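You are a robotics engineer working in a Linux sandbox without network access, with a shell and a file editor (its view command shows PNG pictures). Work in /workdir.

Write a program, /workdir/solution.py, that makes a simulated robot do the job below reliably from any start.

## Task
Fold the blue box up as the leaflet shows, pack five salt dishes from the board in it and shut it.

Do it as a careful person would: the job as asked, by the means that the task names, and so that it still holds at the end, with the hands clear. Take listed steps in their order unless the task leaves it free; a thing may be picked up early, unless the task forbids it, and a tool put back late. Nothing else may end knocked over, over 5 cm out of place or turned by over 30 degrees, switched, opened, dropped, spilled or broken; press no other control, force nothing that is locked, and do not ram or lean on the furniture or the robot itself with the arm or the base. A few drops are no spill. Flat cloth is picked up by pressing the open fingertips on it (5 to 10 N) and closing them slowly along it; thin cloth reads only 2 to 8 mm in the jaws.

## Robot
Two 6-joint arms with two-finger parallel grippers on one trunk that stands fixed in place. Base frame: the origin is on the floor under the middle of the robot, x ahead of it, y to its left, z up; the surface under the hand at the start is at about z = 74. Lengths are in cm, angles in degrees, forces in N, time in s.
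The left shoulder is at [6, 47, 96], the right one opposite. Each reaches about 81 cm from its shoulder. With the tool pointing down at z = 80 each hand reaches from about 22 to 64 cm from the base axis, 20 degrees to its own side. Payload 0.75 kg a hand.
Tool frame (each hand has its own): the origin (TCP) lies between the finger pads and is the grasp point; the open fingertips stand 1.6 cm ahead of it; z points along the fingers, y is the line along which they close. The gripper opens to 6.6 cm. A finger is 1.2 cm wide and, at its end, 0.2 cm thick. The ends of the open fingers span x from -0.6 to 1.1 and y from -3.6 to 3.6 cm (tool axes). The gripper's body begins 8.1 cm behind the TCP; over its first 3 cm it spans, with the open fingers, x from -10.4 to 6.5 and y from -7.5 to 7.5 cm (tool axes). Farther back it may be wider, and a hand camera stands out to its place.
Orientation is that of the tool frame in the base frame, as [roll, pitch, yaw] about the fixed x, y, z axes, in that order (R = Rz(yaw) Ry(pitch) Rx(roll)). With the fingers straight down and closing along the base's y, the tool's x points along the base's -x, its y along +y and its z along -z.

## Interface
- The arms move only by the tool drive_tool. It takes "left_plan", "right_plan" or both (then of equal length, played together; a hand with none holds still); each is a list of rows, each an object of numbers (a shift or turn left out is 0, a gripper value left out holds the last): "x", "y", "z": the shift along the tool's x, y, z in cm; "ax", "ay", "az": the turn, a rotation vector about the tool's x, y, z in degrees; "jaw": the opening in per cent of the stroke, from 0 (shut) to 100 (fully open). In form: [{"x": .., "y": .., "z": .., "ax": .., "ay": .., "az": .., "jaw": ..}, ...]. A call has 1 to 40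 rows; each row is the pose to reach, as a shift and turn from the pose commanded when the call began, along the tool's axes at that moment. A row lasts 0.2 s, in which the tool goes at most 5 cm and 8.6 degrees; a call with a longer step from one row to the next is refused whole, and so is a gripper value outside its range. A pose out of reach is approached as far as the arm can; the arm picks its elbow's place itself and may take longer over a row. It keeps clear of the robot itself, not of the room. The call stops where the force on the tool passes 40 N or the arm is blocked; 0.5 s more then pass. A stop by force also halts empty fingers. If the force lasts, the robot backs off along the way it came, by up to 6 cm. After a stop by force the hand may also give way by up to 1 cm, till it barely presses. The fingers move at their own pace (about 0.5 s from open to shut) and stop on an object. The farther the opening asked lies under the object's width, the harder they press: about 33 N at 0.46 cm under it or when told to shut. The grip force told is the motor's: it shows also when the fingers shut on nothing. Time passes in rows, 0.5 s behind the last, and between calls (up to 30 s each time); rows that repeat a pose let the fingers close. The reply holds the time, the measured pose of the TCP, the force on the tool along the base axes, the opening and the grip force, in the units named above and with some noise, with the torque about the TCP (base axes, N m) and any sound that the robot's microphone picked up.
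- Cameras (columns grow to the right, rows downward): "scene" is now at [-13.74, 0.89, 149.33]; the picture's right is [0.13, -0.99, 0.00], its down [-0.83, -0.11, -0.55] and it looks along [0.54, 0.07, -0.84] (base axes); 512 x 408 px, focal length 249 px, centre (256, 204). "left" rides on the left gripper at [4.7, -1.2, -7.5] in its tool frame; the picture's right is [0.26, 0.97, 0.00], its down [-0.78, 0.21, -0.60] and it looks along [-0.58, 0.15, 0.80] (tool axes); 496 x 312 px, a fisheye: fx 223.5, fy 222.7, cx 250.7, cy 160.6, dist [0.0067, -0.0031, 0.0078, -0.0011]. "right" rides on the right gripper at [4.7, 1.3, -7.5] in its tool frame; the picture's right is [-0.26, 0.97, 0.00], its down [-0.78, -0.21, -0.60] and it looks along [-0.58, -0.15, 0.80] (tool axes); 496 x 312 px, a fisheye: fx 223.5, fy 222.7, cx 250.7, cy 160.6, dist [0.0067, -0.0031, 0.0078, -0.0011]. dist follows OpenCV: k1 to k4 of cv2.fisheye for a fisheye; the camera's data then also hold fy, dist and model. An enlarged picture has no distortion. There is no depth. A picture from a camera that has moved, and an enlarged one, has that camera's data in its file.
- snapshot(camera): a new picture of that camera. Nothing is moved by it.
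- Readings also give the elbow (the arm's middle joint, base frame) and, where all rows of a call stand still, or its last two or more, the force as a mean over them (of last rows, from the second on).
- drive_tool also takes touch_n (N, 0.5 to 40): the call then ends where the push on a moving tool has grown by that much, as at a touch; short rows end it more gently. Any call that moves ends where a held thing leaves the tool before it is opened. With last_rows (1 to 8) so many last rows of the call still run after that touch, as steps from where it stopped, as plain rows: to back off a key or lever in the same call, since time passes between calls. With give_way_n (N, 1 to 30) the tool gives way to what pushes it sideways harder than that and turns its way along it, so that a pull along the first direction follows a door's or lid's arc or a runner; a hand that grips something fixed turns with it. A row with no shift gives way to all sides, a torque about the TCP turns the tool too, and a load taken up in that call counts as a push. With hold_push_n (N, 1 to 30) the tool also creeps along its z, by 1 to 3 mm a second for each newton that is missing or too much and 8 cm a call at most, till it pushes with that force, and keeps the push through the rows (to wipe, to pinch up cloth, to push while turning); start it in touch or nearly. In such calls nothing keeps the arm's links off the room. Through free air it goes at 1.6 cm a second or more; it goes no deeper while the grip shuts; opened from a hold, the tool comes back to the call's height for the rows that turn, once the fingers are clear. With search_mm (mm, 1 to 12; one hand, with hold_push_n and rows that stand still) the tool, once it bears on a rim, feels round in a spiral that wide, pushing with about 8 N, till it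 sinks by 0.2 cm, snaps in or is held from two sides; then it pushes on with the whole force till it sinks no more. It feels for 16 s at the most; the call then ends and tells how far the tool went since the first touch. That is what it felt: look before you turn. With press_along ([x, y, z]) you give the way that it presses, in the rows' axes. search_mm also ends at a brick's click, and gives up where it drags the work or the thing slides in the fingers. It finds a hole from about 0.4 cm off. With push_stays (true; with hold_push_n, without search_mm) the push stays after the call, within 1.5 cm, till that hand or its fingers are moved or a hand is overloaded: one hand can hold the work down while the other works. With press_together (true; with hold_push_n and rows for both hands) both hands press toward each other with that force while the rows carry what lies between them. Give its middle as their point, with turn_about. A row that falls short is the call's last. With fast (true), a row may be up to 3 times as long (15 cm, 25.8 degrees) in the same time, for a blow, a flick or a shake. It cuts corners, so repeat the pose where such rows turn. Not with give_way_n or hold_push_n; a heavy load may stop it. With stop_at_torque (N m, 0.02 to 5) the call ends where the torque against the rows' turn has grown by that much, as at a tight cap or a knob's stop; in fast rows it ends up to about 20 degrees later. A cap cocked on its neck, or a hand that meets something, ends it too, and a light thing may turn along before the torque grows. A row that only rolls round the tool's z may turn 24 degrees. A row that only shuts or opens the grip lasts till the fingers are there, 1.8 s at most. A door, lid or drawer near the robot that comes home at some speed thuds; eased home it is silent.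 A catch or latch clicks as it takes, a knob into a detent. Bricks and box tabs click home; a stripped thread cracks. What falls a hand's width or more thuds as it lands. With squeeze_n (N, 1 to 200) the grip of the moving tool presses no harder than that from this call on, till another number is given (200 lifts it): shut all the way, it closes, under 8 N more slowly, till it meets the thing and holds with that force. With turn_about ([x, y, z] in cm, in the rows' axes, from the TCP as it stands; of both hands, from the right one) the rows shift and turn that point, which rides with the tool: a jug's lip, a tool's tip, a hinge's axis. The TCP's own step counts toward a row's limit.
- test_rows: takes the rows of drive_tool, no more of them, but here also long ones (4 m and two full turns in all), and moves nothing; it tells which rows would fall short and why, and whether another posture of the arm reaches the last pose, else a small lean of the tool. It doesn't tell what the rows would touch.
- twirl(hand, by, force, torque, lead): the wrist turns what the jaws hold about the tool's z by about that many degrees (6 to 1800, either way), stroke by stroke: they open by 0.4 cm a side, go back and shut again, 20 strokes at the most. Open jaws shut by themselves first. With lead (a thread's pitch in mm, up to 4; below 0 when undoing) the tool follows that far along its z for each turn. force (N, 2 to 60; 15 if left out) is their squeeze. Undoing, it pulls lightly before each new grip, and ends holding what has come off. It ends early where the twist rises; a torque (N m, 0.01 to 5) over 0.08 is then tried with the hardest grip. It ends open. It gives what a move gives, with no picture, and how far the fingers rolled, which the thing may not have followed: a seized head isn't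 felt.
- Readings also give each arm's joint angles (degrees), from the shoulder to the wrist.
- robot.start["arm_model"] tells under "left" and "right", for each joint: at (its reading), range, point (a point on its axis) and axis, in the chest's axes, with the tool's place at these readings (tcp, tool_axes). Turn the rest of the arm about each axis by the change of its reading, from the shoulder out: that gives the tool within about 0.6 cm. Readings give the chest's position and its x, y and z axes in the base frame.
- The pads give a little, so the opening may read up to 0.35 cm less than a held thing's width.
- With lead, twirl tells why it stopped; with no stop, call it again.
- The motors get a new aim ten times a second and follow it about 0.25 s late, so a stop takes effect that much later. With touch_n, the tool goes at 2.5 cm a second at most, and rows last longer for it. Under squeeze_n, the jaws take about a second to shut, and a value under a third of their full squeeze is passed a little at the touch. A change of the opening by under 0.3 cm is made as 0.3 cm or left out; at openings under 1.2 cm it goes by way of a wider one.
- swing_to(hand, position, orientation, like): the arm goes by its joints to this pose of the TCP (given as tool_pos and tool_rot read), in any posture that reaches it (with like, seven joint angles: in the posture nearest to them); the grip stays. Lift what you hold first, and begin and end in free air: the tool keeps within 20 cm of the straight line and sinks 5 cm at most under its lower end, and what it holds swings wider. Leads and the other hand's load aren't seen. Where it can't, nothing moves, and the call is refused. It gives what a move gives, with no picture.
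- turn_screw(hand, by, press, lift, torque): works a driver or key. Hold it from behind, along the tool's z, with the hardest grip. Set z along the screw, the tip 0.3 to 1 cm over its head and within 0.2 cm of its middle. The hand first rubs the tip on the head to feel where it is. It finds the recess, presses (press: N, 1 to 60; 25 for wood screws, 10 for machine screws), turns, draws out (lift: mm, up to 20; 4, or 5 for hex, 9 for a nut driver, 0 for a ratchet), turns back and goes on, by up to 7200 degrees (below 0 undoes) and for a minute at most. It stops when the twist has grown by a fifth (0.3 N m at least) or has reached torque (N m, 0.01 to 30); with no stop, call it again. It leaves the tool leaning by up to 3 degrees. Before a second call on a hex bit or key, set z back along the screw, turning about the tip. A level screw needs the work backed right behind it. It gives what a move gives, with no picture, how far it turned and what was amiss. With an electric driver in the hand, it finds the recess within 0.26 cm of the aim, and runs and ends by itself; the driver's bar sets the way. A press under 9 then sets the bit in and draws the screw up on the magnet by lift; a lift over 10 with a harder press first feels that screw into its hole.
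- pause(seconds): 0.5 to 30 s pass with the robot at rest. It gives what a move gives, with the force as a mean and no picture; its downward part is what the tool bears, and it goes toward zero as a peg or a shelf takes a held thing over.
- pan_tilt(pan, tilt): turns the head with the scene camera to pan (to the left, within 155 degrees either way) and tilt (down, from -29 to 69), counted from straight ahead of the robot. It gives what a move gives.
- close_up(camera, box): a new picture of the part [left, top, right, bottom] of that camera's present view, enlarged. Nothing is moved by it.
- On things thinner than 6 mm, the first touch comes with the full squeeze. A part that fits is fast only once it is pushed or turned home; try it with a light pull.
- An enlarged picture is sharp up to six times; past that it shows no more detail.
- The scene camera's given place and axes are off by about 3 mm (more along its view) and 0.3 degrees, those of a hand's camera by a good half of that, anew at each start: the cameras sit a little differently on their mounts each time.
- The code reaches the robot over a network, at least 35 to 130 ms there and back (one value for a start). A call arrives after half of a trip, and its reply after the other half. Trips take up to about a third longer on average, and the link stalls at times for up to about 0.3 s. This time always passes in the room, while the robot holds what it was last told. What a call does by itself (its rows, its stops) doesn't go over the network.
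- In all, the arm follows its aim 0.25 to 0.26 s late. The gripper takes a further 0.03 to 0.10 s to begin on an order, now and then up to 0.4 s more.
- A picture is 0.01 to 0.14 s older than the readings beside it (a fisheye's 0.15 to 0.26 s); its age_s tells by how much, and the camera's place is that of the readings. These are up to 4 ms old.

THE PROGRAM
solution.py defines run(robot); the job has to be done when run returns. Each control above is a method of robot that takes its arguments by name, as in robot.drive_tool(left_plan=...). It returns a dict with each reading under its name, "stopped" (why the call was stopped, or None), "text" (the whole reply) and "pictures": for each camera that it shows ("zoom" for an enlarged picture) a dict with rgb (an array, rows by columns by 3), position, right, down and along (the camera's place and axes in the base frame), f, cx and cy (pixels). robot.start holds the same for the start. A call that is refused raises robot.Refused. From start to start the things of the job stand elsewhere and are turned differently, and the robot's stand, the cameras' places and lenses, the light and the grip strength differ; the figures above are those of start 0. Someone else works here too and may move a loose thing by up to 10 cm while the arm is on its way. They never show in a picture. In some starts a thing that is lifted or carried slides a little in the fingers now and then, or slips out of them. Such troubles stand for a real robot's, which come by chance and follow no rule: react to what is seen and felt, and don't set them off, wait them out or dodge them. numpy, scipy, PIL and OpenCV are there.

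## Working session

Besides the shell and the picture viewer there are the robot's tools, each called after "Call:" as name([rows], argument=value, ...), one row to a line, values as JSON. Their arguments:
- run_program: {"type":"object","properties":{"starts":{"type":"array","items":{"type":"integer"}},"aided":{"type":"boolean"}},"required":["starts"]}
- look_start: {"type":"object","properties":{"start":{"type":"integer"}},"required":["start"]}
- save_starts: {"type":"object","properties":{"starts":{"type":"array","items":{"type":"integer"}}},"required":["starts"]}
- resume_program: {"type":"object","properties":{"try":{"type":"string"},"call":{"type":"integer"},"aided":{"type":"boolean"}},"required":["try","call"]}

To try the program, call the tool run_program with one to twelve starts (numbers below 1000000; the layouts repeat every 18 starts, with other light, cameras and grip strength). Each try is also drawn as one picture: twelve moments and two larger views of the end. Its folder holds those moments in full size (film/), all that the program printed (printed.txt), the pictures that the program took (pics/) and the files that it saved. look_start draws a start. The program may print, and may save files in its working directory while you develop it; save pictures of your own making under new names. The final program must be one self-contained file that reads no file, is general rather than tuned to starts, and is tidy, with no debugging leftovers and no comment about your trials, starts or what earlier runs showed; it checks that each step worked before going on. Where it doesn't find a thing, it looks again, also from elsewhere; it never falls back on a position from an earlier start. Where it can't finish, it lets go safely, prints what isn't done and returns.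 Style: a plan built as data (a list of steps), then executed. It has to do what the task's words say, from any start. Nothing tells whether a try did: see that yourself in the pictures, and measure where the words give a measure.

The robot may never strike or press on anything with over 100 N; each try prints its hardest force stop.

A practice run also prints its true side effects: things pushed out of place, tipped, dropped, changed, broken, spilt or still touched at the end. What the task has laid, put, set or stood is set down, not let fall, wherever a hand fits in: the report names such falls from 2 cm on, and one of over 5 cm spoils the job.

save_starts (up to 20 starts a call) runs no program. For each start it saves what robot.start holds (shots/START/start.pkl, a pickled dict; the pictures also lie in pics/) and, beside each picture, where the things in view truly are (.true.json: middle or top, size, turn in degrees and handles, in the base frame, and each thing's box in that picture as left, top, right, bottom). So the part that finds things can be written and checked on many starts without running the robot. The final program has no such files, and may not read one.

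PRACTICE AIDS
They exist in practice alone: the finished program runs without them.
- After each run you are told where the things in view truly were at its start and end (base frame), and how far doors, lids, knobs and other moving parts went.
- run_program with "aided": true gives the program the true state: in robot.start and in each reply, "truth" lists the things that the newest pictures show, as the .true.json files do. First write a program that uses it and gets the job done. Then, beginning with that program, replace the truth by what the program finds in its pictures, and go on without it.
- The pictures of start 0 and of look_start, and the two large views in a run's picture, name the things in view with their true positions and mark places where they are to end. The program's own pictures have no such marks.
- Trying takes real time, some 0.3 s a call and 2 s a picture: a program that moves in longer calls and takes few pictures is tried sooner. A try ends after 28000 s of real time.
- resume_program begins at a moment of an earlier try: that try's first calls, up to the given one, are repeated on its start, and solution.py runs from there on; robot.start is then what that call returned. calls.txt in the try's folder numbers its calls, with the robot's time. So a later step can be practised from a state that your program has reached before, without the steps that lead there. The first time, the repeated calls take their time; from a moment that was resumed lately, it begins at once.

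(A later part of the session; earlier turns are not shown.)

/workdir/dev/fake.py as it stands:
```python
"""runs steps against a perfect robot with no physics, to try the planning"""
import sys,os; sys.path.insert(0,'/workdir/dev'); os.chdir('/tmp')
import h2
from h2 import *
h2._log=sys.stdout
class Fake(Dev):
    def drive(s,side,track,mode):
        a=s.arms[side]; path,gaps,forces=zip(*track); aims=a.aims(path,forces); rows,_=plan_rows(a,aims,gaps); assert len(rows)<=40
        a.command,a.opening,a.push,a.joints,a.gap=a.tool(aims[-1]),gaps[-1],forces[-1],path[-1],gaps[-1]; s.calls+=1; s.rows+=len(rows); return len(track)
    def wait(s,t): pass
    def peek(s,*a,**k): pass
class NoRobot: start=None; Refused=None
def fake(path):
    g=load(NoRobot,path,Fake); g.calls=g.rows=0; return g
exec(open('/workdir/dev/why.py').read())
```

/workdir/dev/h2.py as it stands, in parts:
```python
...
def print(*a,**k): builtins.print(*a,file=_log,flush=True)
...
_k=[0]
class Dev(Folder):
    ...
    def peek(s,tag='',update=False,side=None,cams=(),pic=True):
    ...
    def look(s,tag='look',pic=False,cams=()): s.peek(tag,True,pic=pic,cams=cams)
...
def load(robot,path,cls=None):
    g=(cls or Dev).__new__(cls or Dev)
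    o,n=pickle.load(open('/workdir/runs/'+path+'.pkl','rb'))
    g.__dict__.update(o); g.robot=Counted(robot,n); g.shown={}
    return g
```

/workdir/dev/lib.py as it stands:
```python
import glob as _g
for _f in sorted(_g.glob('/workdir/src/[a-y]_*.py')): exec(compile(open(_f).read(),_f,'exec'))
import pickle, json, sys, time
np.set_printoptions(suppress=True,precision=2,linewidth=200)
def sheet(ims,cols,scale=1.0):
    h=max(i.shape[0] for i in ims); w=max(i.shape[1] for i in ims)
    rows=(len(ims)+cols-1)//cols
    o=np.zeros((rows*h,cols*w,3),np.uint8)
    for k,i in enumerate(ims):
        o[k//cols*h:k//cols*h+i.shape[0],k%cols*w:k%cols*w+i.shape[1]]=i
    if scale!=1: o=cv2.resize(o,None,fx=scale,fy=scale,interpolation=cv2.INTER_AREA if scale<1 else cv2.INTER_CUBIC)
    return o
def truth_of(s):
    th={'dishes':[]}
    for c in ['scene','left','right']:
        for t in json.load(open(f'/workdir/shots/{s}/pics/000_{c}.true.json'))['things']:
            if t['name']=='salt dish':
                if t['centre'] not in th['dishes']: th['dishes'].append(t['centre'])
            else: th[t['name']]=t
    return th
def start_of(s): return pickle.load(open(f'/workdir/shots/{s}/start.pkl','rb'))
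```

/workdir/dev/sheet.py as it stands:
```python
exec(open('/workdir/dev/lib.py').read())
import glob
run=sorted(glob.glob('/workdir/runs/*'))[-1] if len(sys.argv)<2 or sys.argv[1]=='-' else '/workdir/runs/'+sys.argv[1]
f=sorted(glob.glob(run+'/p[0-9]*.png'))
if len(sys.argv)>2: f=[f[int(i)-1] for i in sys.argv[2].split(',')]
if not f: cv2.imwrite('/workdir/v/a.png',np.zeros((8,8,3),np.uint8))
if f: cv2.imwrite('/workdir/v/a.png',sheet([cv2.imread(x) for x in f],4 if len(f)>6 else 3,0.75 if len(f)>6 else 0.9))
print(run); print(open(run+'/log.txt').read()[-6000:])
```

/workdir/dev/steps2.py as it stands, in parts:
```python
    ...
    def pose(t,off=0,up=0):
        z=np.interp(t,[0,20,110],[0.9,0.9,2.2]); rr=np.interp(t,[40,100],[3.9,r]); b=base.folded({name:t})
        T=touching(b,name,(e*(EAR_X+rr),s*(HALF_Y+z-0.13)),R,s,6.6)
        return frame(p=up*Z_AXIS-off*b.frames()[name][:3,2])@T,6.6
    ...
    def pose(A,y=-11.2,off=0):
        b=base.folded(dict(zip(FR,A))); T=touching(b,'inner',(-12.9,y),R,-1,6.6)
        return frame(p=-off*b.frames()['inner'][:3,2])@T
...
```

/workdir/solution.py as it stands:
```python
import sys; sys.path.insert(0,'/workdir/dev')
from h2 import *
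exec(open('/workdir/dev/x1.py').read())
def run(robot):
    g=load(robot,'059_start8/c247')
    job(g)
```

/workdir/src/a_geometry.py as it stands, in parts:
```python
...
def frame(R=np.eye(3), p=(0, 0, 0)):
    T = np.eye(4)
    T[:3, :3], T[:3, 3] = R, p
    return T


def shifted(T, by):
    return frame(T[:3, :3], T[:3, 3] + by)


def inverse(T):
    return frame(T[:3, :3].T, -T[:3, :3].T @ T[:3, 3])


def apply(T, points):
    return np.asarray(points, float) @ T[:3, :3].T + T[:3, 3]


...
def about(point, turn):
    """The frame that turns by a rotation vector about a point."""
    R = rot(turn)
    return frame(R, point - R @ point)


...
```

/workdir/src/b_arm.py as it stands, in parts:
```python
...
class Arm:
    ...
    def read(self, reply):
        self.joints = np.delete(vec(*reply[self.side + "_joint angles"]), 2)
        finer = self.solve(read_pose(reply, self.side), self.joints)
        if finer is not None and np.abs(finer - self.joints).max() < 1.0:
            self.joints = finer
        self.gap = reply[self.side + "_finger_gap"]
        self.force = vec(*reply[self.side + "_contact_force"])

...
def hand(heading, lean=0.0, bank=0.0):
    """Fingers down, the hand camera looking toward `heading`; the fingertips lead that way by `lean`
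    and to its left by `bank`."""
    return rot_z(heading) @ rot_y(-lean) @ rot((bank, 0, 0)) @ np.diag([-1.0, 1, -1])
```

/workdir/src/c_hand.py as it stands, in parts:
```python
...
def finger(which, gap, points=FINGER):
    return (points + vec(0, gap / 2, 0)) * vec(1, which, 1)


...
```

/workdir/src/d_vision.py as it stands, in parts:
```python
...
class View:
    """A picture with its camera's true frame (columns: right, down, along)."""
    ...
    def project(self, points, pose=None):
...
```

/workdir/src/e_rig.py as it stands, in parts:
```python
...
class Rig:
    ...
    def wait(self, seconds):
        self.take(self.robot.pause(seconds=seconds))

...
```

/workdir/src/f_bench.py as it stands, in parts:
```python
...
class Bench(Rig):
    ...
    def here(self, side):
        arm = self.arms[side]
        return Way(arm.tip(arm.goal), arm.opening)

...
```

Call:
resume_program(try="059_start8", call=247, aided=true)

```text
start 8: the program crashed; ended at 548 s after 28 calls; force stops 3, the hardest at 40 N; side effects: gift box is still touched; gift box front is still touched; gift box inner is still touched; gift box back is still touched; picture: runs/060_start8/film.png
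truly, at the start (base frame, cm): blue box middle [35.4, -13.8, 74.1], turned -86.0 degrees; salt dish middle [46.4, 22.6, 76.4], turned -100.0 degrees; blue box inside top [35.6, -13.8, 74.3], turned -86.0 degrees; salt dish middle [33.2, 17.3, 76.4], turned -100.0 degrees; salt dish middle [38.5, 24.0, 76.4], turned -100.0 degrees; salt dish middle [41.1, 15.8, 76.4], turned -100.0 degrees; salt dish middle [30.6, 25.5, 76.4], turned -100.0 degrees; board middle [37.8, 20.3, 74.6], turned -100.0 degrees; blue box left side middle [34.2, 1.3, 74.1], turned to 0.0 degrees (shut 90.0, open 0.0); blue box left back ear middle [42.3, 1.9, 74.1], turned to 0.0 degrees (shut 90.0, open 0.0); blue box left front ear middle [26.0, 0.6, 74.1], turned to 0.0 degrees (shut 90.0, open 0.0); blue box back wall middle [43.5, -13.1, 74.1], turned to -0.0 degrees (shut 90.0, open 0.0); blue box front wall middle [27.3, -14.4, 74.1], turned to -0.0 degrees (shut 90.0, open 0.0); blue box wall top middle [25.0, -14.6, 74.1], turned to -0.0 degrees (shut 90.0, open 0.0); blue box inner wall middle [22.8, -14.8, 74.1], turned to 0.0 degrees (shut 90.0, open 0.0); blue box left lid wing middle [50.3, 1.6, 74.1], turned to 0.0 degrees (shut 90.0, open 0.0)
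truly, at the end (base frame, cm): blue box middle [35.3, -16.9, 74.2], turned -88.0 degrees; salt dish middle [46.4, 22.6, 76.4], turned -100.0 degrees; blue box inside top [35.5, -16.9, 74.3], turned -88.0 degrees; salt dish middle [33.2, 17.3, 76.4], turned -100.0 degrees; salt dish middle [38.5, 24.0, 76.4], turned -100.0 degrees; salt dish middle [41.1, 15.8, 76.4], turned -100.0 degrees; salt dish middle [30.6, 25.5, 76.4], turned -100.0 degrees; blue box left back ear middle [40.9, -5.7, 76.1], turned to 84.3 degrees (shut 90.0, open 0.0); blue box right front ear middle [30.0, -27.9, 76.1], turned to 89.4 degrees (shut 90.0, open 0.0); blue box left side middle [34.8, -3.8, 76.1], turned to 90.2 degrees (shut 90.0, open 0.0); blue box wall top middle [29.4, -17.1, 78.0], turned to 95.7 degrees (shut 90.0, open 0.0); blue box inner wall middle [30.5, -17.1, 76.3], turned to 61.6 degrees (shut 90.0, open 0.0); blue box front wall middle [29.1, -17.2, 76.1], turned to 88.3 degrees (shut 90.0, open 0.0); blue box right side middle [35.9, -30.0, 76.1], turned to 90.2 degrees (shut 90.0, open 0.0); blue box back wall middle [43.5, -16.5, 74.1], turned to 0.1 degrees (shut 90.0, open 0.0); blue box right back ear middle [41.6, -27.5, 76.1], turned to 90.1 degrees (shut 90.0, open 0.0)
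truly, parts that move: blue box left side turns from 90 (shut) to 0 (open) degrees: 0 at the start, 0 to 95.4 on the way, 90.2 at the end; blue box left back ear turns from 90 (shut) to 0 (open) degrees: 0 at the start, -44.3 to 143.9 on the way, 84.3 at the end; blue box left front ear turns from 90 (shut) to 0 (open) degrees: 0 at the start, -44.3 to 143.1 on the way, 89.4 at the end; blue box back wall turns from 90 (shut) to 0 (open) degrees: -0 at the start, -0.3 to 0.6 on the way, 0.1 at the end; blue box front wall turns from 90 (shut) to 0 (open) degrees: -0 at the start, -0 to 91.1 on the way, 88.3 at the end; blue box wall top turns from 90 (shut) to 0 (open) degrees: -0 at the start, -0 to 97.7 on the way, 95.7 at the end; blue box inner wall turns from 90 (shut) to 0 (open) degrees: 0 at the start, 0 to 61.6 on the way, 61.6 at the end; blue box left lid wing turns from 90 (shut) to 0 (open) degrees: 0 at the start, 0 to 1.3 on the way, 1.1 at the end
Traceback (most recent call last):
  File "solution.py", line 6, in run
    job(g)
    ~~~^^^
  File "<string>", line 3, in job
  File "/workdir/src/g_folds.py", line 216, in roll_front
    self.perform("right", roll(*variant), 2)
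    ~~~~~~~~~~~~^^^^^^^^^^^^^^^^^^^^^^^^^^^^
  File "/workdir/dev/h2.py", line 62, in perform
    part(stroke.work,g.every); g.wait(wait)
    ~~~~^^^^^^^^^^^^^^^^^^^^^
  File "/workdir/dev/h2.py", line 61, in part
    w=ways[k:k+every]; g.go(side,w,speed=speed,mode=LOADED); g.peek('%s'%np.round([w[-1].box.angles[n] for n in g.watch]),side=side,cams=g.extra)
                       ~~~~^^^^^^^^^^^^^^^^^^^^^^^^^^^^^^^^
  File "/workdir/src/e_rig.py", line 106, in go
    self.play(side, track + track[-1:] * dwell, mode)
    ~~~~~~~~~^^^^^^^^^^^^^^^^^^^^^^^^^^^^^^^^^^^^^^^^
  File "/workdir/src/e_rig.py", line 83, in play
    raise Blocked(f"the {side} hand meets too much force")
h2.Blocked: the right hand meets too much force
```

```bash
cd /workdir; python3 dev/sheet.py
```

```text
/workdir/runs/060_start8
   right roll 1.0 [-8.  5. 90.]
[248] look [35.8, -16.6] 3 tilt 0 | front=48 ls=88 lfe=85 lbe=84 rs=90 rfe=89
[253] [80.  6.  4.] [35.8, -16.6] 3 tilt 0 | front=82 top=4 inner=3 lfe=89 tip [-7.22 -7.78  7.34] F [ 0.  1. -9.] gap 0.00
[255] [90. 26.  6.] [35.8, -16.6] 3 tilt 0 | front=91 top=17 inner=13 lfe=95 rfe=95 rbe=90 tip [-5.66 -7.66  6.75] F [-12.  -8.  11.] gap 2.35
[257] [91. 54. 10.] [36.1, -16.6] 4 tilt 0 | top=42 lfe=99 rfe=99 tip [-4.89 -7.75  5.42] F [-10.  -8.   8.] gap 3.72
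[259] [90. 80. 15.] [36.2, -16.7] 4 tilt 0 | front=89 top=76 lfe=89 rfe=90 tip [-4.56 -7.73  4.3 ] F [-8. -5.  8.] gap 4.07
[261] [90. 84. 34.] [36.2, -16.7] 4 tilt 0 | front=83 top=93 inner=20 ls=90 tip [-4.69 -7.73  3.47] F [-11.  -7.  17.] gap 3.44
[263] [90. 82. 55.] [36.1, -16.7] 4 tilt 0 | front=87 inner=45 tip [-4.66 -7.76  2.48] F [10.  6. 14.] gap 2.79
[265] [90. 76. 80.] [36.0, -16.7] 4 tilt 0 | top=97 inner=59 tip [-5.04 -7.85  1.97] F [11.  4. 16.] gap 1.81
[267] [ 90.  70. 108.] [35.4, -16.8] 2 tilt 0 |  tip [-5.86 -7.79  2.12] F [ 18.  15. -12.] gap 1.72
[269] [ 90.  70. 108.] [35.4, -16.8] 2 tilt 1 |  tip [-5.92 -7.8   2.24] F [ 14.  15. -14.] gap 1.70
NOTE 270 stopped in row 5 (right hand): the force on the tool passed its limit at 40 N (the reading []
NOTE 272 stopped in row 8 (right hand): the force on the tool passed its limit at 40 N (the reading []
NOTE 274 stopped in row 14 (right hand): the force on the tool passed its limit at 40 N (the readin []
```

```bash
cd /workdir; cat >> dev/h2.py <<'E'
def hand_pic(g,side,P,mag=3,tag=''):
    """close-up from a hand camera toward a box point"""
    a=g.arms[side]; p=g.robot.start['pictures'][side] if side in g.robot.start['pictures'] else pickle.load(open('/workdir/shots/8/start.pkl','rb'))['pictures'][side]
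    u=View(p,a.eye(a.joints)).project(g.box.at(*P)); w,h=248/mag,156/mag; u=np.clip(u,(w,h),(496-w,312-h))
    r=g.robot.close_up(camera=side,box=[int(u[0]-w),int(u[1]-h),int(u[0]+w),int(u[1]+h)])
    _k[0]+=1; im=r['pictures']['zoom']['rgb'][:,:,::-1].copy(); im=np.clip(im*1.6,0,255).astype(np.uint8); cv2.putText(im,'[%d] %s'%(g.robot.n,tag),(5,20),0,0.6,(0,0,255),2); cv2.imwrite('p%02d.png'%_k[0],im)
E
cat > dev/x1.py <<'E'
def job(g):
    g.focus=(-4,0,2); g.mag=5; g.look('start'); pics=g.robot.r is not NoRobot
    def at(inner,outer_x,bank,force=np.zeros(3),gap=None):
        R=g.box.hand(90,5,bank); n=g.box.pose[:3,:3].T@R
        P=vec(inner[0],-7.8,inner[1])
        pts=finger(1,0.0)@n.T+P
        if gap is None:
            pts=pts[pts[:,2]<4.2]; gap=(pts[:,0].max()*0+ (finger(1,0.0)[::2]@n.T+P)[(finger(1,0.0)[::2]@n.T+P)[:,2]<4.2,0].max()-outer_x)/abs(n[0,1])
        return Way(frame(R,g.box.at(*P))@frame(p=(0,gap/2,0)),gap,force)
    for k,w in enumerate([at((-2.5,2.2),-6.6,10),at((-3.2,1.4),-6.5,20),at((-3.9,1.0),-6.3,25),at((-4.7,1.3),-6.3,25),at((-5.4,1.6),-6.3,25)]):
        g.go('right',[w],speed=2,mode=PRESSING); g.peek('k%d %.1f'%(k,w.gap),side='right',pic=False)
        if pics and k>0: hand_pic(g,'left',(-5,6,0.5),3)
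    g.go('right',[w._replace(gap=w.gap-0.6)],mode=PRESSING,dwell=3); g.peek('pinch',side='right',pic=False)
    if pics: hand_pic(g,'left',(-5,6,0.5),3)
    g.go('right',[Way(shifted(w.pose,-0.8*Z_AXIS),w.gap-0.6,-12*Z_AXIS)],speed=2,mode=PRESSING,dwell=3); g.peek('down',side='right',pic=False)
    if pics: hand_pic(g,'left',(-5,6,0.5),3)
    g.go('right',[Way(shifted(w.pose,g.box.pose[:3,0]),w.gap+2.5)],mode=PRESSING); g.peek('open',side='right')
class NoRobot0: pass
if 'NoRobot' not in globals(): NoRobot=NoRobot0
E
sed -i 's#059_start8/c247#060_start8/c261#' solution.py
python3 -c "
exec(open('/workdir/dev/fake.py').read()); exec(open('/workdir/dev/x1.py').read())
g=fake('060_start8/c261'); g.peek=lambda t='',*a,**k: print(t,apply(inverse(g.box.pose),g.arms['right'].tip()[:3,3]),g.box.pose[:3,:3].T@g.arms['right'].tip()[:3,2], g.arms['right'].joints); job(g)"
```

```text
start [-4.69 -7.73  3.47] [ 0.03  0.1  -0.99] [ 38.65  16.67 126.29   7.85  33.24 -55.06]
k0 4.3 [-4.63 -7.83  2.57] [-0.17  0.09 -0.98] [ 34.55  23.14 117.98  15.06  46.18 -64.31]
k1 4.3 [-5.21 -7.86  2.13] [-0.34  0.08 -0.94] [ 32.17  28.46 111.78  18.66  56.84 -68.72]
k2 3.9 [-5.68 -7.87  1.83] [-0.42  0.08 -0.9 ] [ 31.31  31.31 108.98  20.06  61.73 -70.25]
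k3 2.9 [-6.02 -7.85  1.91] [-0.42  0.08 -0.9 ] [ 31.58  30.84 109.7   20.22  61.44 -70.16]
k4 2.0 [-6.31 -7.84  2.02] [-0.42  0.08 -0.9 ] [ 31.81  30.39 110.3   20.35  61.25 -70.06]
pinch [-6.31 -7.84  2.02] [-0.42  0.08 -0.9 ] [ 31.81  30.39 110.3   20.35  61.25 -70.06]
down [-6.31 -7.84  1.22] [-0.42  0.08 -0.9 ] [ 31.81  31.57 110.27  20.56  60.16 -70.49]
open [-5.31 -7.84  2.02] [-0.42  0.08 -0.9 ] [ 31.1   31.44 108.13  19.84  62.46 -70.15]
```

Call:
resume_program(try="060_start8", call=261, aided=true)

```text
start 8: the program crashed; ended at 550 s after 24 calls; force stops 3, the hardest at 44 N; side effects: gift box is still touched; gift box front is still touched; gift box inner is still touched; gift box back is still touched; picture: runs/061_start8/film.png
truly, at the start (base frame, cm): blue box middle [35.4, -13.8, 74.1], turned -86.0 degrees; salt dish middle [46.4, 22.6, 76.4], turned -100.0 degrees; blue box inside top [35.6, -13.8, 74.3], turned -86.0 degrees; salt dish middle [33.2, 17.3, 76.4], turned -100.0 degrees; salt dish middle [38.5, 24.0, 76.4], turned -100.0 degrees; salt dish middle [41.1, 15.8, 76.4], turned -100.0 degrees; salt dish middle [30.6, 25.5, 76.4], turned -100.0 degrees; board middle [37.8, 20.3, 74.6], turned -100.0 degrees; blue box left side middle [34.2, 1.3, 74.1], turned to 0.0 degrees (shut 90.0, open 0.0); blue box left back ear middle [42.3, 1.9, 74.1], turned to 0.0 degrees (shut 90.0, open 0.0); blue box left front ear middle [26.0, 0.6, 74.1], turned to 0.0 degrees (shut 90.0, open 0.0); blue box back wall middle [43.5, -13.1, 74.1], turned to -0.0 degrees (shut 90.0, open 0.0); blue box front wall middle [27.3, -14.4, 74.1], turned to -0.0 degrees (shut 90.0, open 0.0); blue box wall top middle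 [25.0, -14.6, 74.1], turned to -0.0 degrees (shut 90.0, open 0.0); blue box inner wall middle [22.8, -14.8, 74.1], turned to 0.0 degrees (shut 90.0, open 0.0); blue box left lid wing middle [50.3, 1.6, 74.1], turned to 0.0 degrees (shut 90.0, open 0.0)
truly, at the end (base frame, cm): blue box middle [35.7, -16.5, 74.1], turned -87.0 degrees; salt dish middle [46.4, 22.6, 76.4], turned -100.0 degrees; blue box inside top [35.9, -16.5, 74.3], turned -87.0 degrees; salt dish middle [33.2, 17.3, 76.4], turned -100.0 degrees; salt dish middle [38.5, 24.0, 76.4], turned -100.0 degrees; salt dish middle [41.1, 15.8, 76.4], turned -100.0 degrees; salt dish middle [30.6, 25.5, 76.4], turned -100.0 degrees; blue box left back ear middle [41.2, -5.4, 76.1], turned to 84.3 degrees (shut 90.0, open 0.0); blue box right front ear middle [30.5, -27.5, 76.1], turned to 93.5 degrees (shut 90.0, open 0.0); blue box left side middle [35.1, -3.4, 76.1], turned to 90.4 degrees (shut 90.0, open 0.0); blue box right side middle [36.3, -29.7, 76.1], turned to 90.4 degrees (shut 90.0, open 0.0); blue box wall top middle [30.0, -16.8, 78.1], turned to 80.6 degrees (shut 90.0, open 0.0); blue box inner wall middle [30.9, -16.8, 76.3], turned to 80.8 degrees (shut 90.0, open 0.0); blue box front wall middle [29.6, -16.8, 76.1], turned to 90.8 degrees (shut 90.0, open 0.0); blue box back wall middle [43.8, -16.2, 74.1], turned to 0.1 degrees (shut 90.0, open 0.0); blue box left front ear middle [29.5, -6.1, 76.1], turned to 93.5 degrees (shut 90.0, open 0.0)
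truly, parts that move: blue box left side turns from 90 (shut) to 0 (open) degrees: 0 at the start, 0 to 90.6 on the way, 90.4 at the end; blue box left back ear turns from 90 (shut) to 0 (open) degrees: 0 at the start, 0 to 84.3 on the way, 84.3 at the end; blue box left front ear turns from 90 (shut) to 0 (open) degrees: 0 at the start, 0 to 98.9 on the way, 93.5 at the end; blue box back wall turns from 90 (shut) to 0 (open) degrees: -0 at the start, -0 to 1.2 on the way, 0.1 at the end; blue box front wall turns from 90 (shut) to 0 (open) degrees: -0 at the start, -0 to 91.1 on the way, 90.8 at the end; blue box wall top turns from 90 (shut) to 0 (open) degrees: -0 at the start, -0 to 98.5 on the way, 80.6 at the end; blue box inner wall turns from 90 (shut) to 0 (open) degrees: 0 at the start, 0 to 80.8 on the way, 80.8 at the end; blue box left lid wing turns from 90 (shut) to 0 (open) degrees: 0 at the start, 0 to 1.1 on the way, 1.1 at the end
Traceback (most recent call last):
  File "solution.py", line 6, in run
    job(g)
    ~~~^^^
  File "<string>", line 15, in job
  File "/workdir/src/e_rig.py", line 106, in go
    self.play(side, track + track[-1:] * dwell, mode)
    ~~~~~~~~~^^^^^^^^^^^^^^^^^^^^^^^^^^^^^^^^^^^^^^^^
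  File "/workdir/src/e_rig.py", line 83, in play
    raise Blocked(f"the {side} hand meets too much force")
h2.Blocked: the right hand meets too much force
```

```bash
cd /workdir; python3 dev/sheet.py
```

```text
/workdir/runs/061_start8
[262] start [36.2, -16.7] 4 tilt 0 | front=83 top=93 inner=20 ls=90 lfe=90 lbe=84 rs=90 rfe=90 rbe=90
[264] k0 4.3 [36.2, -16.7] 4 tilt 0 | front=88 top=98 inner=31 tip [-4.92 -7.8   2.36] F [-9. -5. 10.] gap 4.28
[266] k1 4.3 [36.2, -16.7] 4 tilt 0 | inner=47 tip [-5.39 -7.86  1.85] F [-7. -4. 10.] gap 4.30
[269] k2 3.9 [36.1, -16.6] 4 tilt 0 | inner=58 tip [-5.78 -7.86  1.6 ] F [-7. -4. 10.] gap 4.01
[272] k3 2.9 [35.9, -16.6] 3 tilt 0 | top=96 inner=60 tip [-5.93 -7.78  1.74] F [ 14.   7. -11.] gap 3.15
[275] k4 2.0 [35.8, -16.6] 3 tilt 1 | front=91 top=89 inner=68 tip [-6.03 -7.75  2.  ] F [18.  9. -9.] gap 2.77
[278] pinch [35.7, -16.6] 3 tilt 1 | top=86 inner=73 tip [-6.17 -7.73  2.08] F [  9.   6. -11.] gap 2.67
NOTE 280 stopped in row 5 (right hand): the force on the tool passed its limit at 43 N (the reading []
NOTE 282 stopped in row 7 (right hand): the force on the tool passed its limit at 40 N (the reading []
NOTE 284 stopped in row 11 (right hand): the force on the tool passed its limit at 44 N (the readin []
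```

View /workdir/v/a.png

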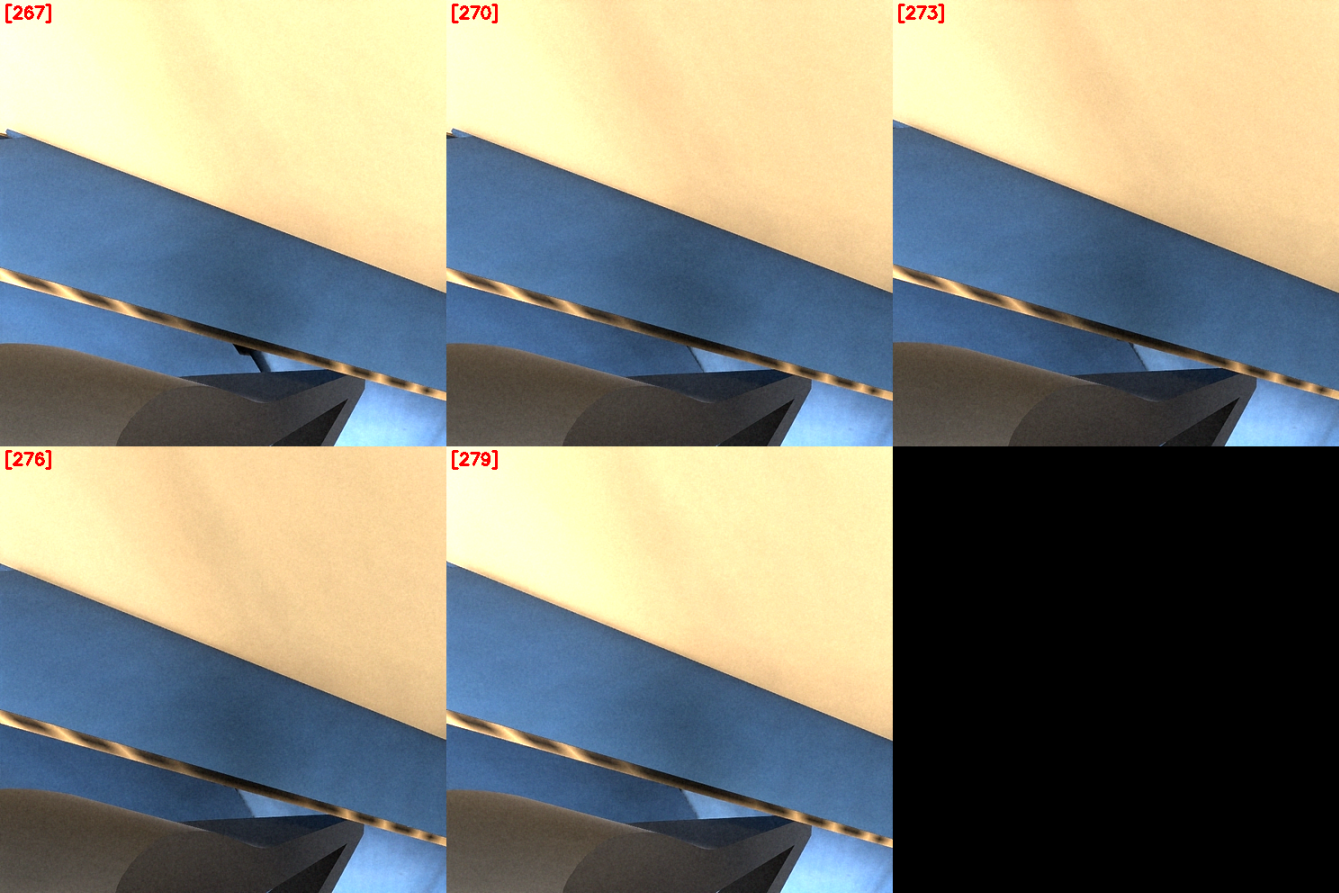

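```bash
cd /workdir; cat > dev/x1.py <<'E'
def job(g):
    g.focus=(-4,0,2); g.mag=5; w=g.here('right')
    g.go('right',[Way(w.pose,0.0)],mode=PRESSING)
    for k in range(7):
        g.wait(2); g.peek('wait',side='right',pic=False)
    g.go('right',[Way(shifted(w.pose,0.3*g.box.pose[:3,0]),3.5)],mode=PRESSING); g.wait(2); g.peek('open',side='right')
E
sed -i 's#060_start8/c261#061_start8/c278#' solution.py
```

```text
(no output)
```

Call:
resume_program(try="061_start8", call=278, aided=true)

```text
start 8: the program ran to its end; ended at 564 s after 18 calls; force stops 0; side effects: gift box is still touched; gift box front is still touched; gift box inner is still touched; gift box back is still touched; picture: runs/062_start8/film.png
truly, at the start (base frame, cm): blue box middle [35.4, -13.8, 74.1], turned -86.0 degrees; salt dish middle [46.4, 22.6, 76.4], turned -100.0 degrees; blue box inside top [35.6, -13.8, 74.3], turned -86.0 degrees; salt dish middle [33.2, 17.3, 76.4], turned -100.0 degrees; salt dish middle [38.5, 24.0, 76.4], turned -100.0 degrees; salt dish middle [41.1, 15.8, 76.4], turned -100.0 degrees; salt dish middle [30.6, 25.5, 76.4], turned -100.0 degrees; board middle [37.8, 20.3, 74.6], turned -100.0 degrees; blue box left side middle [34.2, 1.3, 74.1], turned to 0.0 degrees (shut 90.0, open 0.0); blue box left back ear middle [42.3, 1.9, 74.1], turned to 0.0 degrees (shut 90.0, open 0.0); blue box left front ear middle [26.0, 0.6, 74.1], turned to 0.0 degrees (shut 90.0, open 0.0); blue box back wall middle [43.5, -13.1, 74.1], turned to -0.0 degrees (shut 90.0, open 0.0); blue box front wall middle [27.3, -14.4, 74.1], turned to -0.0 degrees (shut 90.0, open 0.0); blue box wall top middle [25.0, -14.6, 74.1], turned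 to -0.0 degrees (shut 90.0, open 0.0); blue box inner wall middle [22.8, -14.8, 74.1], turned to 0.0 degrees (shut 90.0, open 0.0); blue box left lid wing middle [50.3, 1.6, 74.1], turned to 0.0 degrees (shut 90.0, open 0.0)
truly, at the end (base frame, cm): blue box middle [35.6, -16.6, 74.2], turned -88.0 degrees; salt dish middle [46.4, 22.6, 76.4], turned -100.0 degrees; blue box inside top [35.8, -16.5, 74.3], turned -88.0 degrees; salt dish middle [33.2, 17.3, 76.4], turned -100.0 degrees; salt dish middle [38.5, 24.0, 76.4], turned -100.0 degrees; salt dish middle [41.1, 15.8, 76.4], turned -100.0 degrees; salt dish middle [30.6, 25.5, 76.4], turned -100.0 degrees; blue box left back ear middle [41.2, -5.4, 76.1], turned to 84.3 degrees (shut 90.0, open 0.0); blue box right front ear middle [30.2, -27.5, 76.1], turned to 89.4 degrees (shut 90.0, open 0.0); blue box left side middle [35.1, -3.4, 76.1], turned to 90.5 degrees (shut 90.0, open 0.0); blue box right side middle [36.2, -29.7, 76.1], turned to 90.5 degrees (shut 90.0, open 0.0); blue box inner wall middle [30.7, -16.8, 76.6], turned to 87.3 degrees (shut 90.0, open 0.0); blue box front wall middle [29.4, -16.8, 76.1], turned to 87.3 degrees (shut 90.0, open 0.0); blue box wall top middle [29.6, -16.8, 78.2], turned to 71.3 degrees (shut 90.0, open 0.0); blue box back wall middle [43.8, -16.2, 74.1], turned to 0.0 degrees (shut 90.0, open 0.0); blue box left front ear middle [29.3, -6.1, 76.1], turned to 89.4 degrees (shut 90.0, open 0.0)
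truly, parts that move: blue box left side turns from 90 (shut) to 0 (open) degrees: 0 at the start, 0 to 90.6 on the way, 90.5 at the end; blue box left back ear turns from 90 (shut) to 0 (open) degrees: 0 at the start, 0 to 84.3 on the way, 84.3 at the end; blue box left front ear turns from 90 (shut) to 0 (open) degrees: 0 at the start, 0 to 90.4 on the way, 89.4 at the end; blue box back wall turns from 90 (shut) to 0 (open) degrees: -0 at the start, -0 to 1.2 on the way, 0 at the end; blue box front wall turns from 90 (shut) to 0 (open) degrees: -0 at the start, -0 to 90.7 on the way, 87.3 at the end; blue box wall top turns from 90 (shut) to 0 (open) degrees: -0 at the start, -0 to 98.5 on the way, 71.3 at the end; blue box inner wall turns from 90 (shut) to 0 (open) degrees: 0 at the start, 0 to 109.3 on the way, 87.3 at the end; blue box left lid wing turns from 90 (shut) to 0 (open) degrees: 0 at the start, 0 to 0 on the way, 0 at the end
```

```bash
cd /workdir; python3 dev/sheet.py
```

```text
/workdir/runs/062_start8
[281] wait [35.6, -16.6] 2 tilt 0 | front=91 top=80 inner=83 ls=91 lfe=90 lbe=84 rs=91 rfe=90 tip [-6.4  -7.7   1.94] F [-3. -0. 11.] gap 2.52
[283] wait [35.6, -16.6] 2 tilt 0 | top=73 inner=94 tip [-6.53 -7.72  1.99] F [-1.  0. 13.] gap 2.25
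[285] wait [35.6, -16.6] 2 tilt 0 | top=70 inner=100 tip [-6.61 -7.72  2.03] F [ 1.  2. 17.] gap 2.06
[287] wait [35.6, -16.6] 2 tilt 0 | top=68 inner=106 tip [-6.72 -7.73  2.06] F [ 1.  2. 18.] gap 1.89
[289] wait [35.6, -16.6] 2 tilt 0 | inner=109 tip [-6.8  -7.72  2.02] F [ 1.  2. 18.] gap 1.74
[291] wait [35.6, -16.6] 2 tilt 0 |  tip [-6.8  -7.72  2.02] F [ 0.  1. 19.] gap 1.72
[293] wait [35.6, -16.6] 2 tilt 0 |  tip [-6.81 -7.72  2.01] F [ 0.  2. 18.] gap 1.72
[296] open [35.6, -16.6] 2 tilt 0 | front=87 top=71 inner=87 tip [-6.39 -8.08  1.42] F [-6. -3.  2.] gap 3.59
```

```bash
cd /workdir; cat > dev/x1.py <<'E'
def job(g):
    g.focus=(-4,0,2); g.mag=5; g.look(); a=g.arms['right']; w=Way(a.tip(),0.0)
    def P(t): g.peek(t,side='right',pic=False); print([l for l in g.heard.split('\n') if 'click' in l or 'sound' in l])
    pivot=g.box.at(-6.25,-7.8,4.1); Y=g.box.pose[:3,1]
    for b in (6,12):
        g.go('right',[Way(about(pivot,b*Y)@w.pose,0.0)],speed=2,mode=PRESSING); g.wait(2); P('bank+%d'%b)
    def up(bank,z,gap,f=0): return Way(frame(g.box.hand(90,5,bank),g.box.at(-5.8-0.02*bank,-7.8,z)),gap,-f*Z_AXIS)
    g.go('right',[Way(w.pose,1.7),up(12,1.6,1.3),up(3,1.5,1.0)],speed=2,mode=PRESSING); g.wait(2); P('upright')
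    g.go('right',[up(3,1.1,1.0)],speed=2,mode=PRESSING); g.wait(2); P('loose down')
    g.go('right',[up(3,1.1,0.5),up(3,0.8,0.5,10)],speed=2,mode=PRESSING); g.wait(2); P('tight down')
    g.wait(4); P('tight down')
    g.go('right',[up(3,1.0,3.0)],mode=PRESSING); g.wait(2); P('open')
E
sed -i 's#061_start8/c278#062_start8/c291#' solution.py;  python3 -c "
exec(open('/workdir/dev/fake.py').read()); exec(open('/workdir/dev/x1.py').read())
g=fake('062_start8/c291'); g.peek=lambda t='',*a,**k: print(t,apply(inverse(g.box.pose),g.arms['right'].tip()[:3,3]),g.box.pose[:3,:3].T@g.arms['right'].tip()[:3,2], g.arms['right'].joints); job(g)"
```

```text
look [-6.8  -7.72  2.02] [-0.45  0.08 -0.89] [ 31.37  31.5  108.77  20.09  63.43 -70.63]
bank+6 [-7.02 -7.72  2.09] [-0.54  0.08 -0.84] [ 30.24  34.88 104.74  21.32  70.01 -71.43]
[]
bank+12 [-7.23 -7.72  2.18] [-0.62  0.08 -0.78] [ 29.26  38.39 100.73  22.46  76.44 -71.9 ]
[]
upright [-5.86 -7.8   1.5 ] [-0.05  0.09 -0.99] [ 37.22  21.13 124.38  11.85  35.36 -61.44]
[]
loose down [-5.86 -7.8   1.1 ] [-0.05  0.09 -0.99] [ 37.22  21.8  124.4   12.03  34.67 -61.67]
[]
tight down [-5.86 -7.8   0.8 ] [-0.05  0.09 -0.99] [ 37.22  22.31 124.42  12.18  34.16 -61.84]
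[]
tight down [-5.86 -7.8   0.8 ] [-0.05  0.09 -0.99] [ 37.22  22.31 124.42  12.18  34.16 -61.84]
[]
open [-5.86 -7.8   1.  ] [-0.05  0.09 -0.99] [ 37.22  21.97 124.41  12.08  34.5  -61.73]
[]
```

Call:
resume_program(try="062_start8", call=291, aided=true)

```text
start 8: the program ran to its end; ended at 590 s after 23 calls; force stops 0; side effects: gift box is still touched; gift box back is still touched; picture: runs/063_start8/film.png
truly, at the start (base frame, cm): blue box middle [35.4, -13.8, 74.1], turned -86.0 degrees; salt dish middle [46.4, 22.6, 76.4], turned -100.0 degrees; blue box inside top [35.6, -13.8, 74.3], turned -86.0 degrees; salt dish middle [33.2, 17.3, 76.4], turned -100.0 degrees; salt dish middle [38.5, 24.0, 76.4], turned -100.0 degrees; salt dish middle [41.1, 15.8, 76.4], turned -100.0 degrees; salt dish middle [30.6, 25.5, 76.4], turned -100.0 degrees; board middle [37.8, 20.3, 74.6], turned -100.0 degrees; blue box left side middle [34.2, 1.3, 74.1], turned to 0.0 degrees (shut 90.0, open 0.0); blue box left back ear middle [42.3, 1.9, 74.1], turned to 0.0 degrees (shut 90.0, open 0.0); blue box left front ear middle [26.0, 0.6, 74.1], turned to 0.0 degrees (shut 90.0, open 0.0); blue box back wall middle [43.5, -13.1, 74.1], turned to -0.0 degrees (shut 90.0, open 0.0); blue box front wall middle [27.3, -14.4, 74.1], turned to -0.0 degrees (shut 90.0, open 0.0); blue box wall top middle [25.0, -14.6, 74.1], turned to -0.0 degrees (shut 90.0, open 0.0); blue box inner wall middle [22.8, -14.8, 74.1], turned to 0.0 degrees (shut 90.0, open 0.0); blue box left lid wing middle [50.3, 1.6, 74.1], turned to 0.0 degrees (shut 90.0, open 0.0)
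truly, at the end (base frame, cm): blue box middle [35.7, -16.5, 74.1], turned -87.0 degrees; salt dish middle [46.4, 22.6, 76.4], turned -100.0 degrees; blue box inside top [35.8, -16.5, 74.3], turned -87.0 degrees; salt dish middle [33.2, 17.3, 76.4], turned -100.0 degrees; salt dish middle [38.5, 24.0, 76.4], turned -100.0 degrees; salt dish middle [41.1, 15.8, 76.4], turned -100.0 degrees; salt dish middle [30.6, 25.5, 76.4], turned -100.0 degrees; blue box left back ear middle [41.2, -5.4, 76.0], turned to 84.3 degrees (shut 90.0, open 0.0); blue box right front ear middle [30.3, -27.5, 76.1], turned to 89.5 degrees (shut 90.0, open 0.0); blue box left side middle [35.1, -3.4, 76.1], turned to 90.8 degrees (shut 90.0, open 0.0); blue box front wall middle [29.5, -16.8, 76.1], turned to 89.3 degrees (shut 90.0, open 0.0); blue box inner wall middle [30.2, -16.8, 76.2], turned to 96.5 degrees (shut 90.0, open 0.0); blue box wall top middle [29.8, -16.8, 78.1], turned to 82.4 degrees (shut 90.0, open 0.0); blue box right side middle [36.3, -29.7, 76.1], turned to 90.8 degrees (shut 90.0, open 0.0); blue box back wall middle [43.8, -16.2, 74.1], turned to 0.0 degrees (shut 90.0, open 0.0); blue box left lid wing middle [51.0, -1.7, 74.2], turned to 1.0 degrees (shut 90.0, open 0.0)
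truly, parts that move: blue box left side turns from 90 (shut) to 0 (open) degrees: 0 at the start, 0 to 90.8 on the way, 90.8 at the end; blue box left back ear turns from 90 (shut) to 0 (open) degrees: 0 at the start, 0 to 84.3 on the way, 84.3 at the end; blue box left front ear turns from 90 (shut) to 0 (open) degrees: 0 at the start, 0 to 0 on the way, 0 at the end; blue box back wall turns from 90 (shut) to 0 (open) degrees: -0 at the start, -0 to 1.2 on the way, 0 at the end; blue box front wall turns from 90 (shut) to 0 (open) degrees: -0 at the start, -0 to 90.7 on the way, 89.3 at the end; blue box wall top turns from 90 (shut) to 0 (open) degrees: -0 at the start, -0 to 86 on the way, 82.4 at the end; blue box inner wall turns from 90 (shut) to 0 (open) degrees: 0 at the start, 0 to 109.1 on the way, 96.5 at the end; blue box left lid wing turns from 90 (shut) to 0 (open) degrees: 0 at the start, 0 to 1 on the way, 1 at the end
```

```bash
cd /workdir; python3 dev/sheet.py
```

```text
/workdir/runs/063_start8
[292] look [35.6, -16.6] 2 tilt 0 | front=91 top=69 inner=109 ls=90 lbe=84 rs=91 rfe=90 rbe=90
[295] bank+6 [35.6, -16.6] 2 tilt 0 | top=76 inner=105 tip [-6.15 -8.07  1.97] F [-6. -4. 13.] gap 1.89
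[]
[298] bank+12 [35.6, -16.6] 2 tilt 0 | top=78 inner=103 tip [-6.22 -8.04  1.95] F [-4. -4. 13.] gap 2.16
[]
NOTE 299 stopped in row 8 (right hand): the held thing left the tool; the commanded pose is now the []
NOTE 300  ['heard: click, click']
[303] upright [35.5, -16.5] 2 tilt 0 | top=82 inner=97 tip [-6.08 -8.15  1.11] F [12.  8. -8.] gap 1.11
['heard: click, clicktime_s: 570.3']
[306] loose down [35.4, -16.5] 2 tilt 0 |  tip [-6.11 -8.02  0.37] F [ 0. -2.  5.] gap 1.05
['heard: click, clicktime_s: 570.3']
[309] tight down [35.4, -16.5] 2 tilt 0 |  tip [-6.09 -8.02  0.29] F [-5. -5. 21.] gap 0.90
['heard: click, clicktime_s: 570.3']
[311] tight down [35.4, -16.5] 2 tilt 0 |  tip [-6.09 -8.02  0.28] F [-4. -6. 22.] gap 0.90
['heard: click, clicktime_s: 570.3']
[314] open [35.7, -16.5] 3 tilt 0 |  tip [-6.62 -8.18  0.44] F [  1.   2. -10.] gap 2.98
['heard: click, clicktime_s: 570.3']
```

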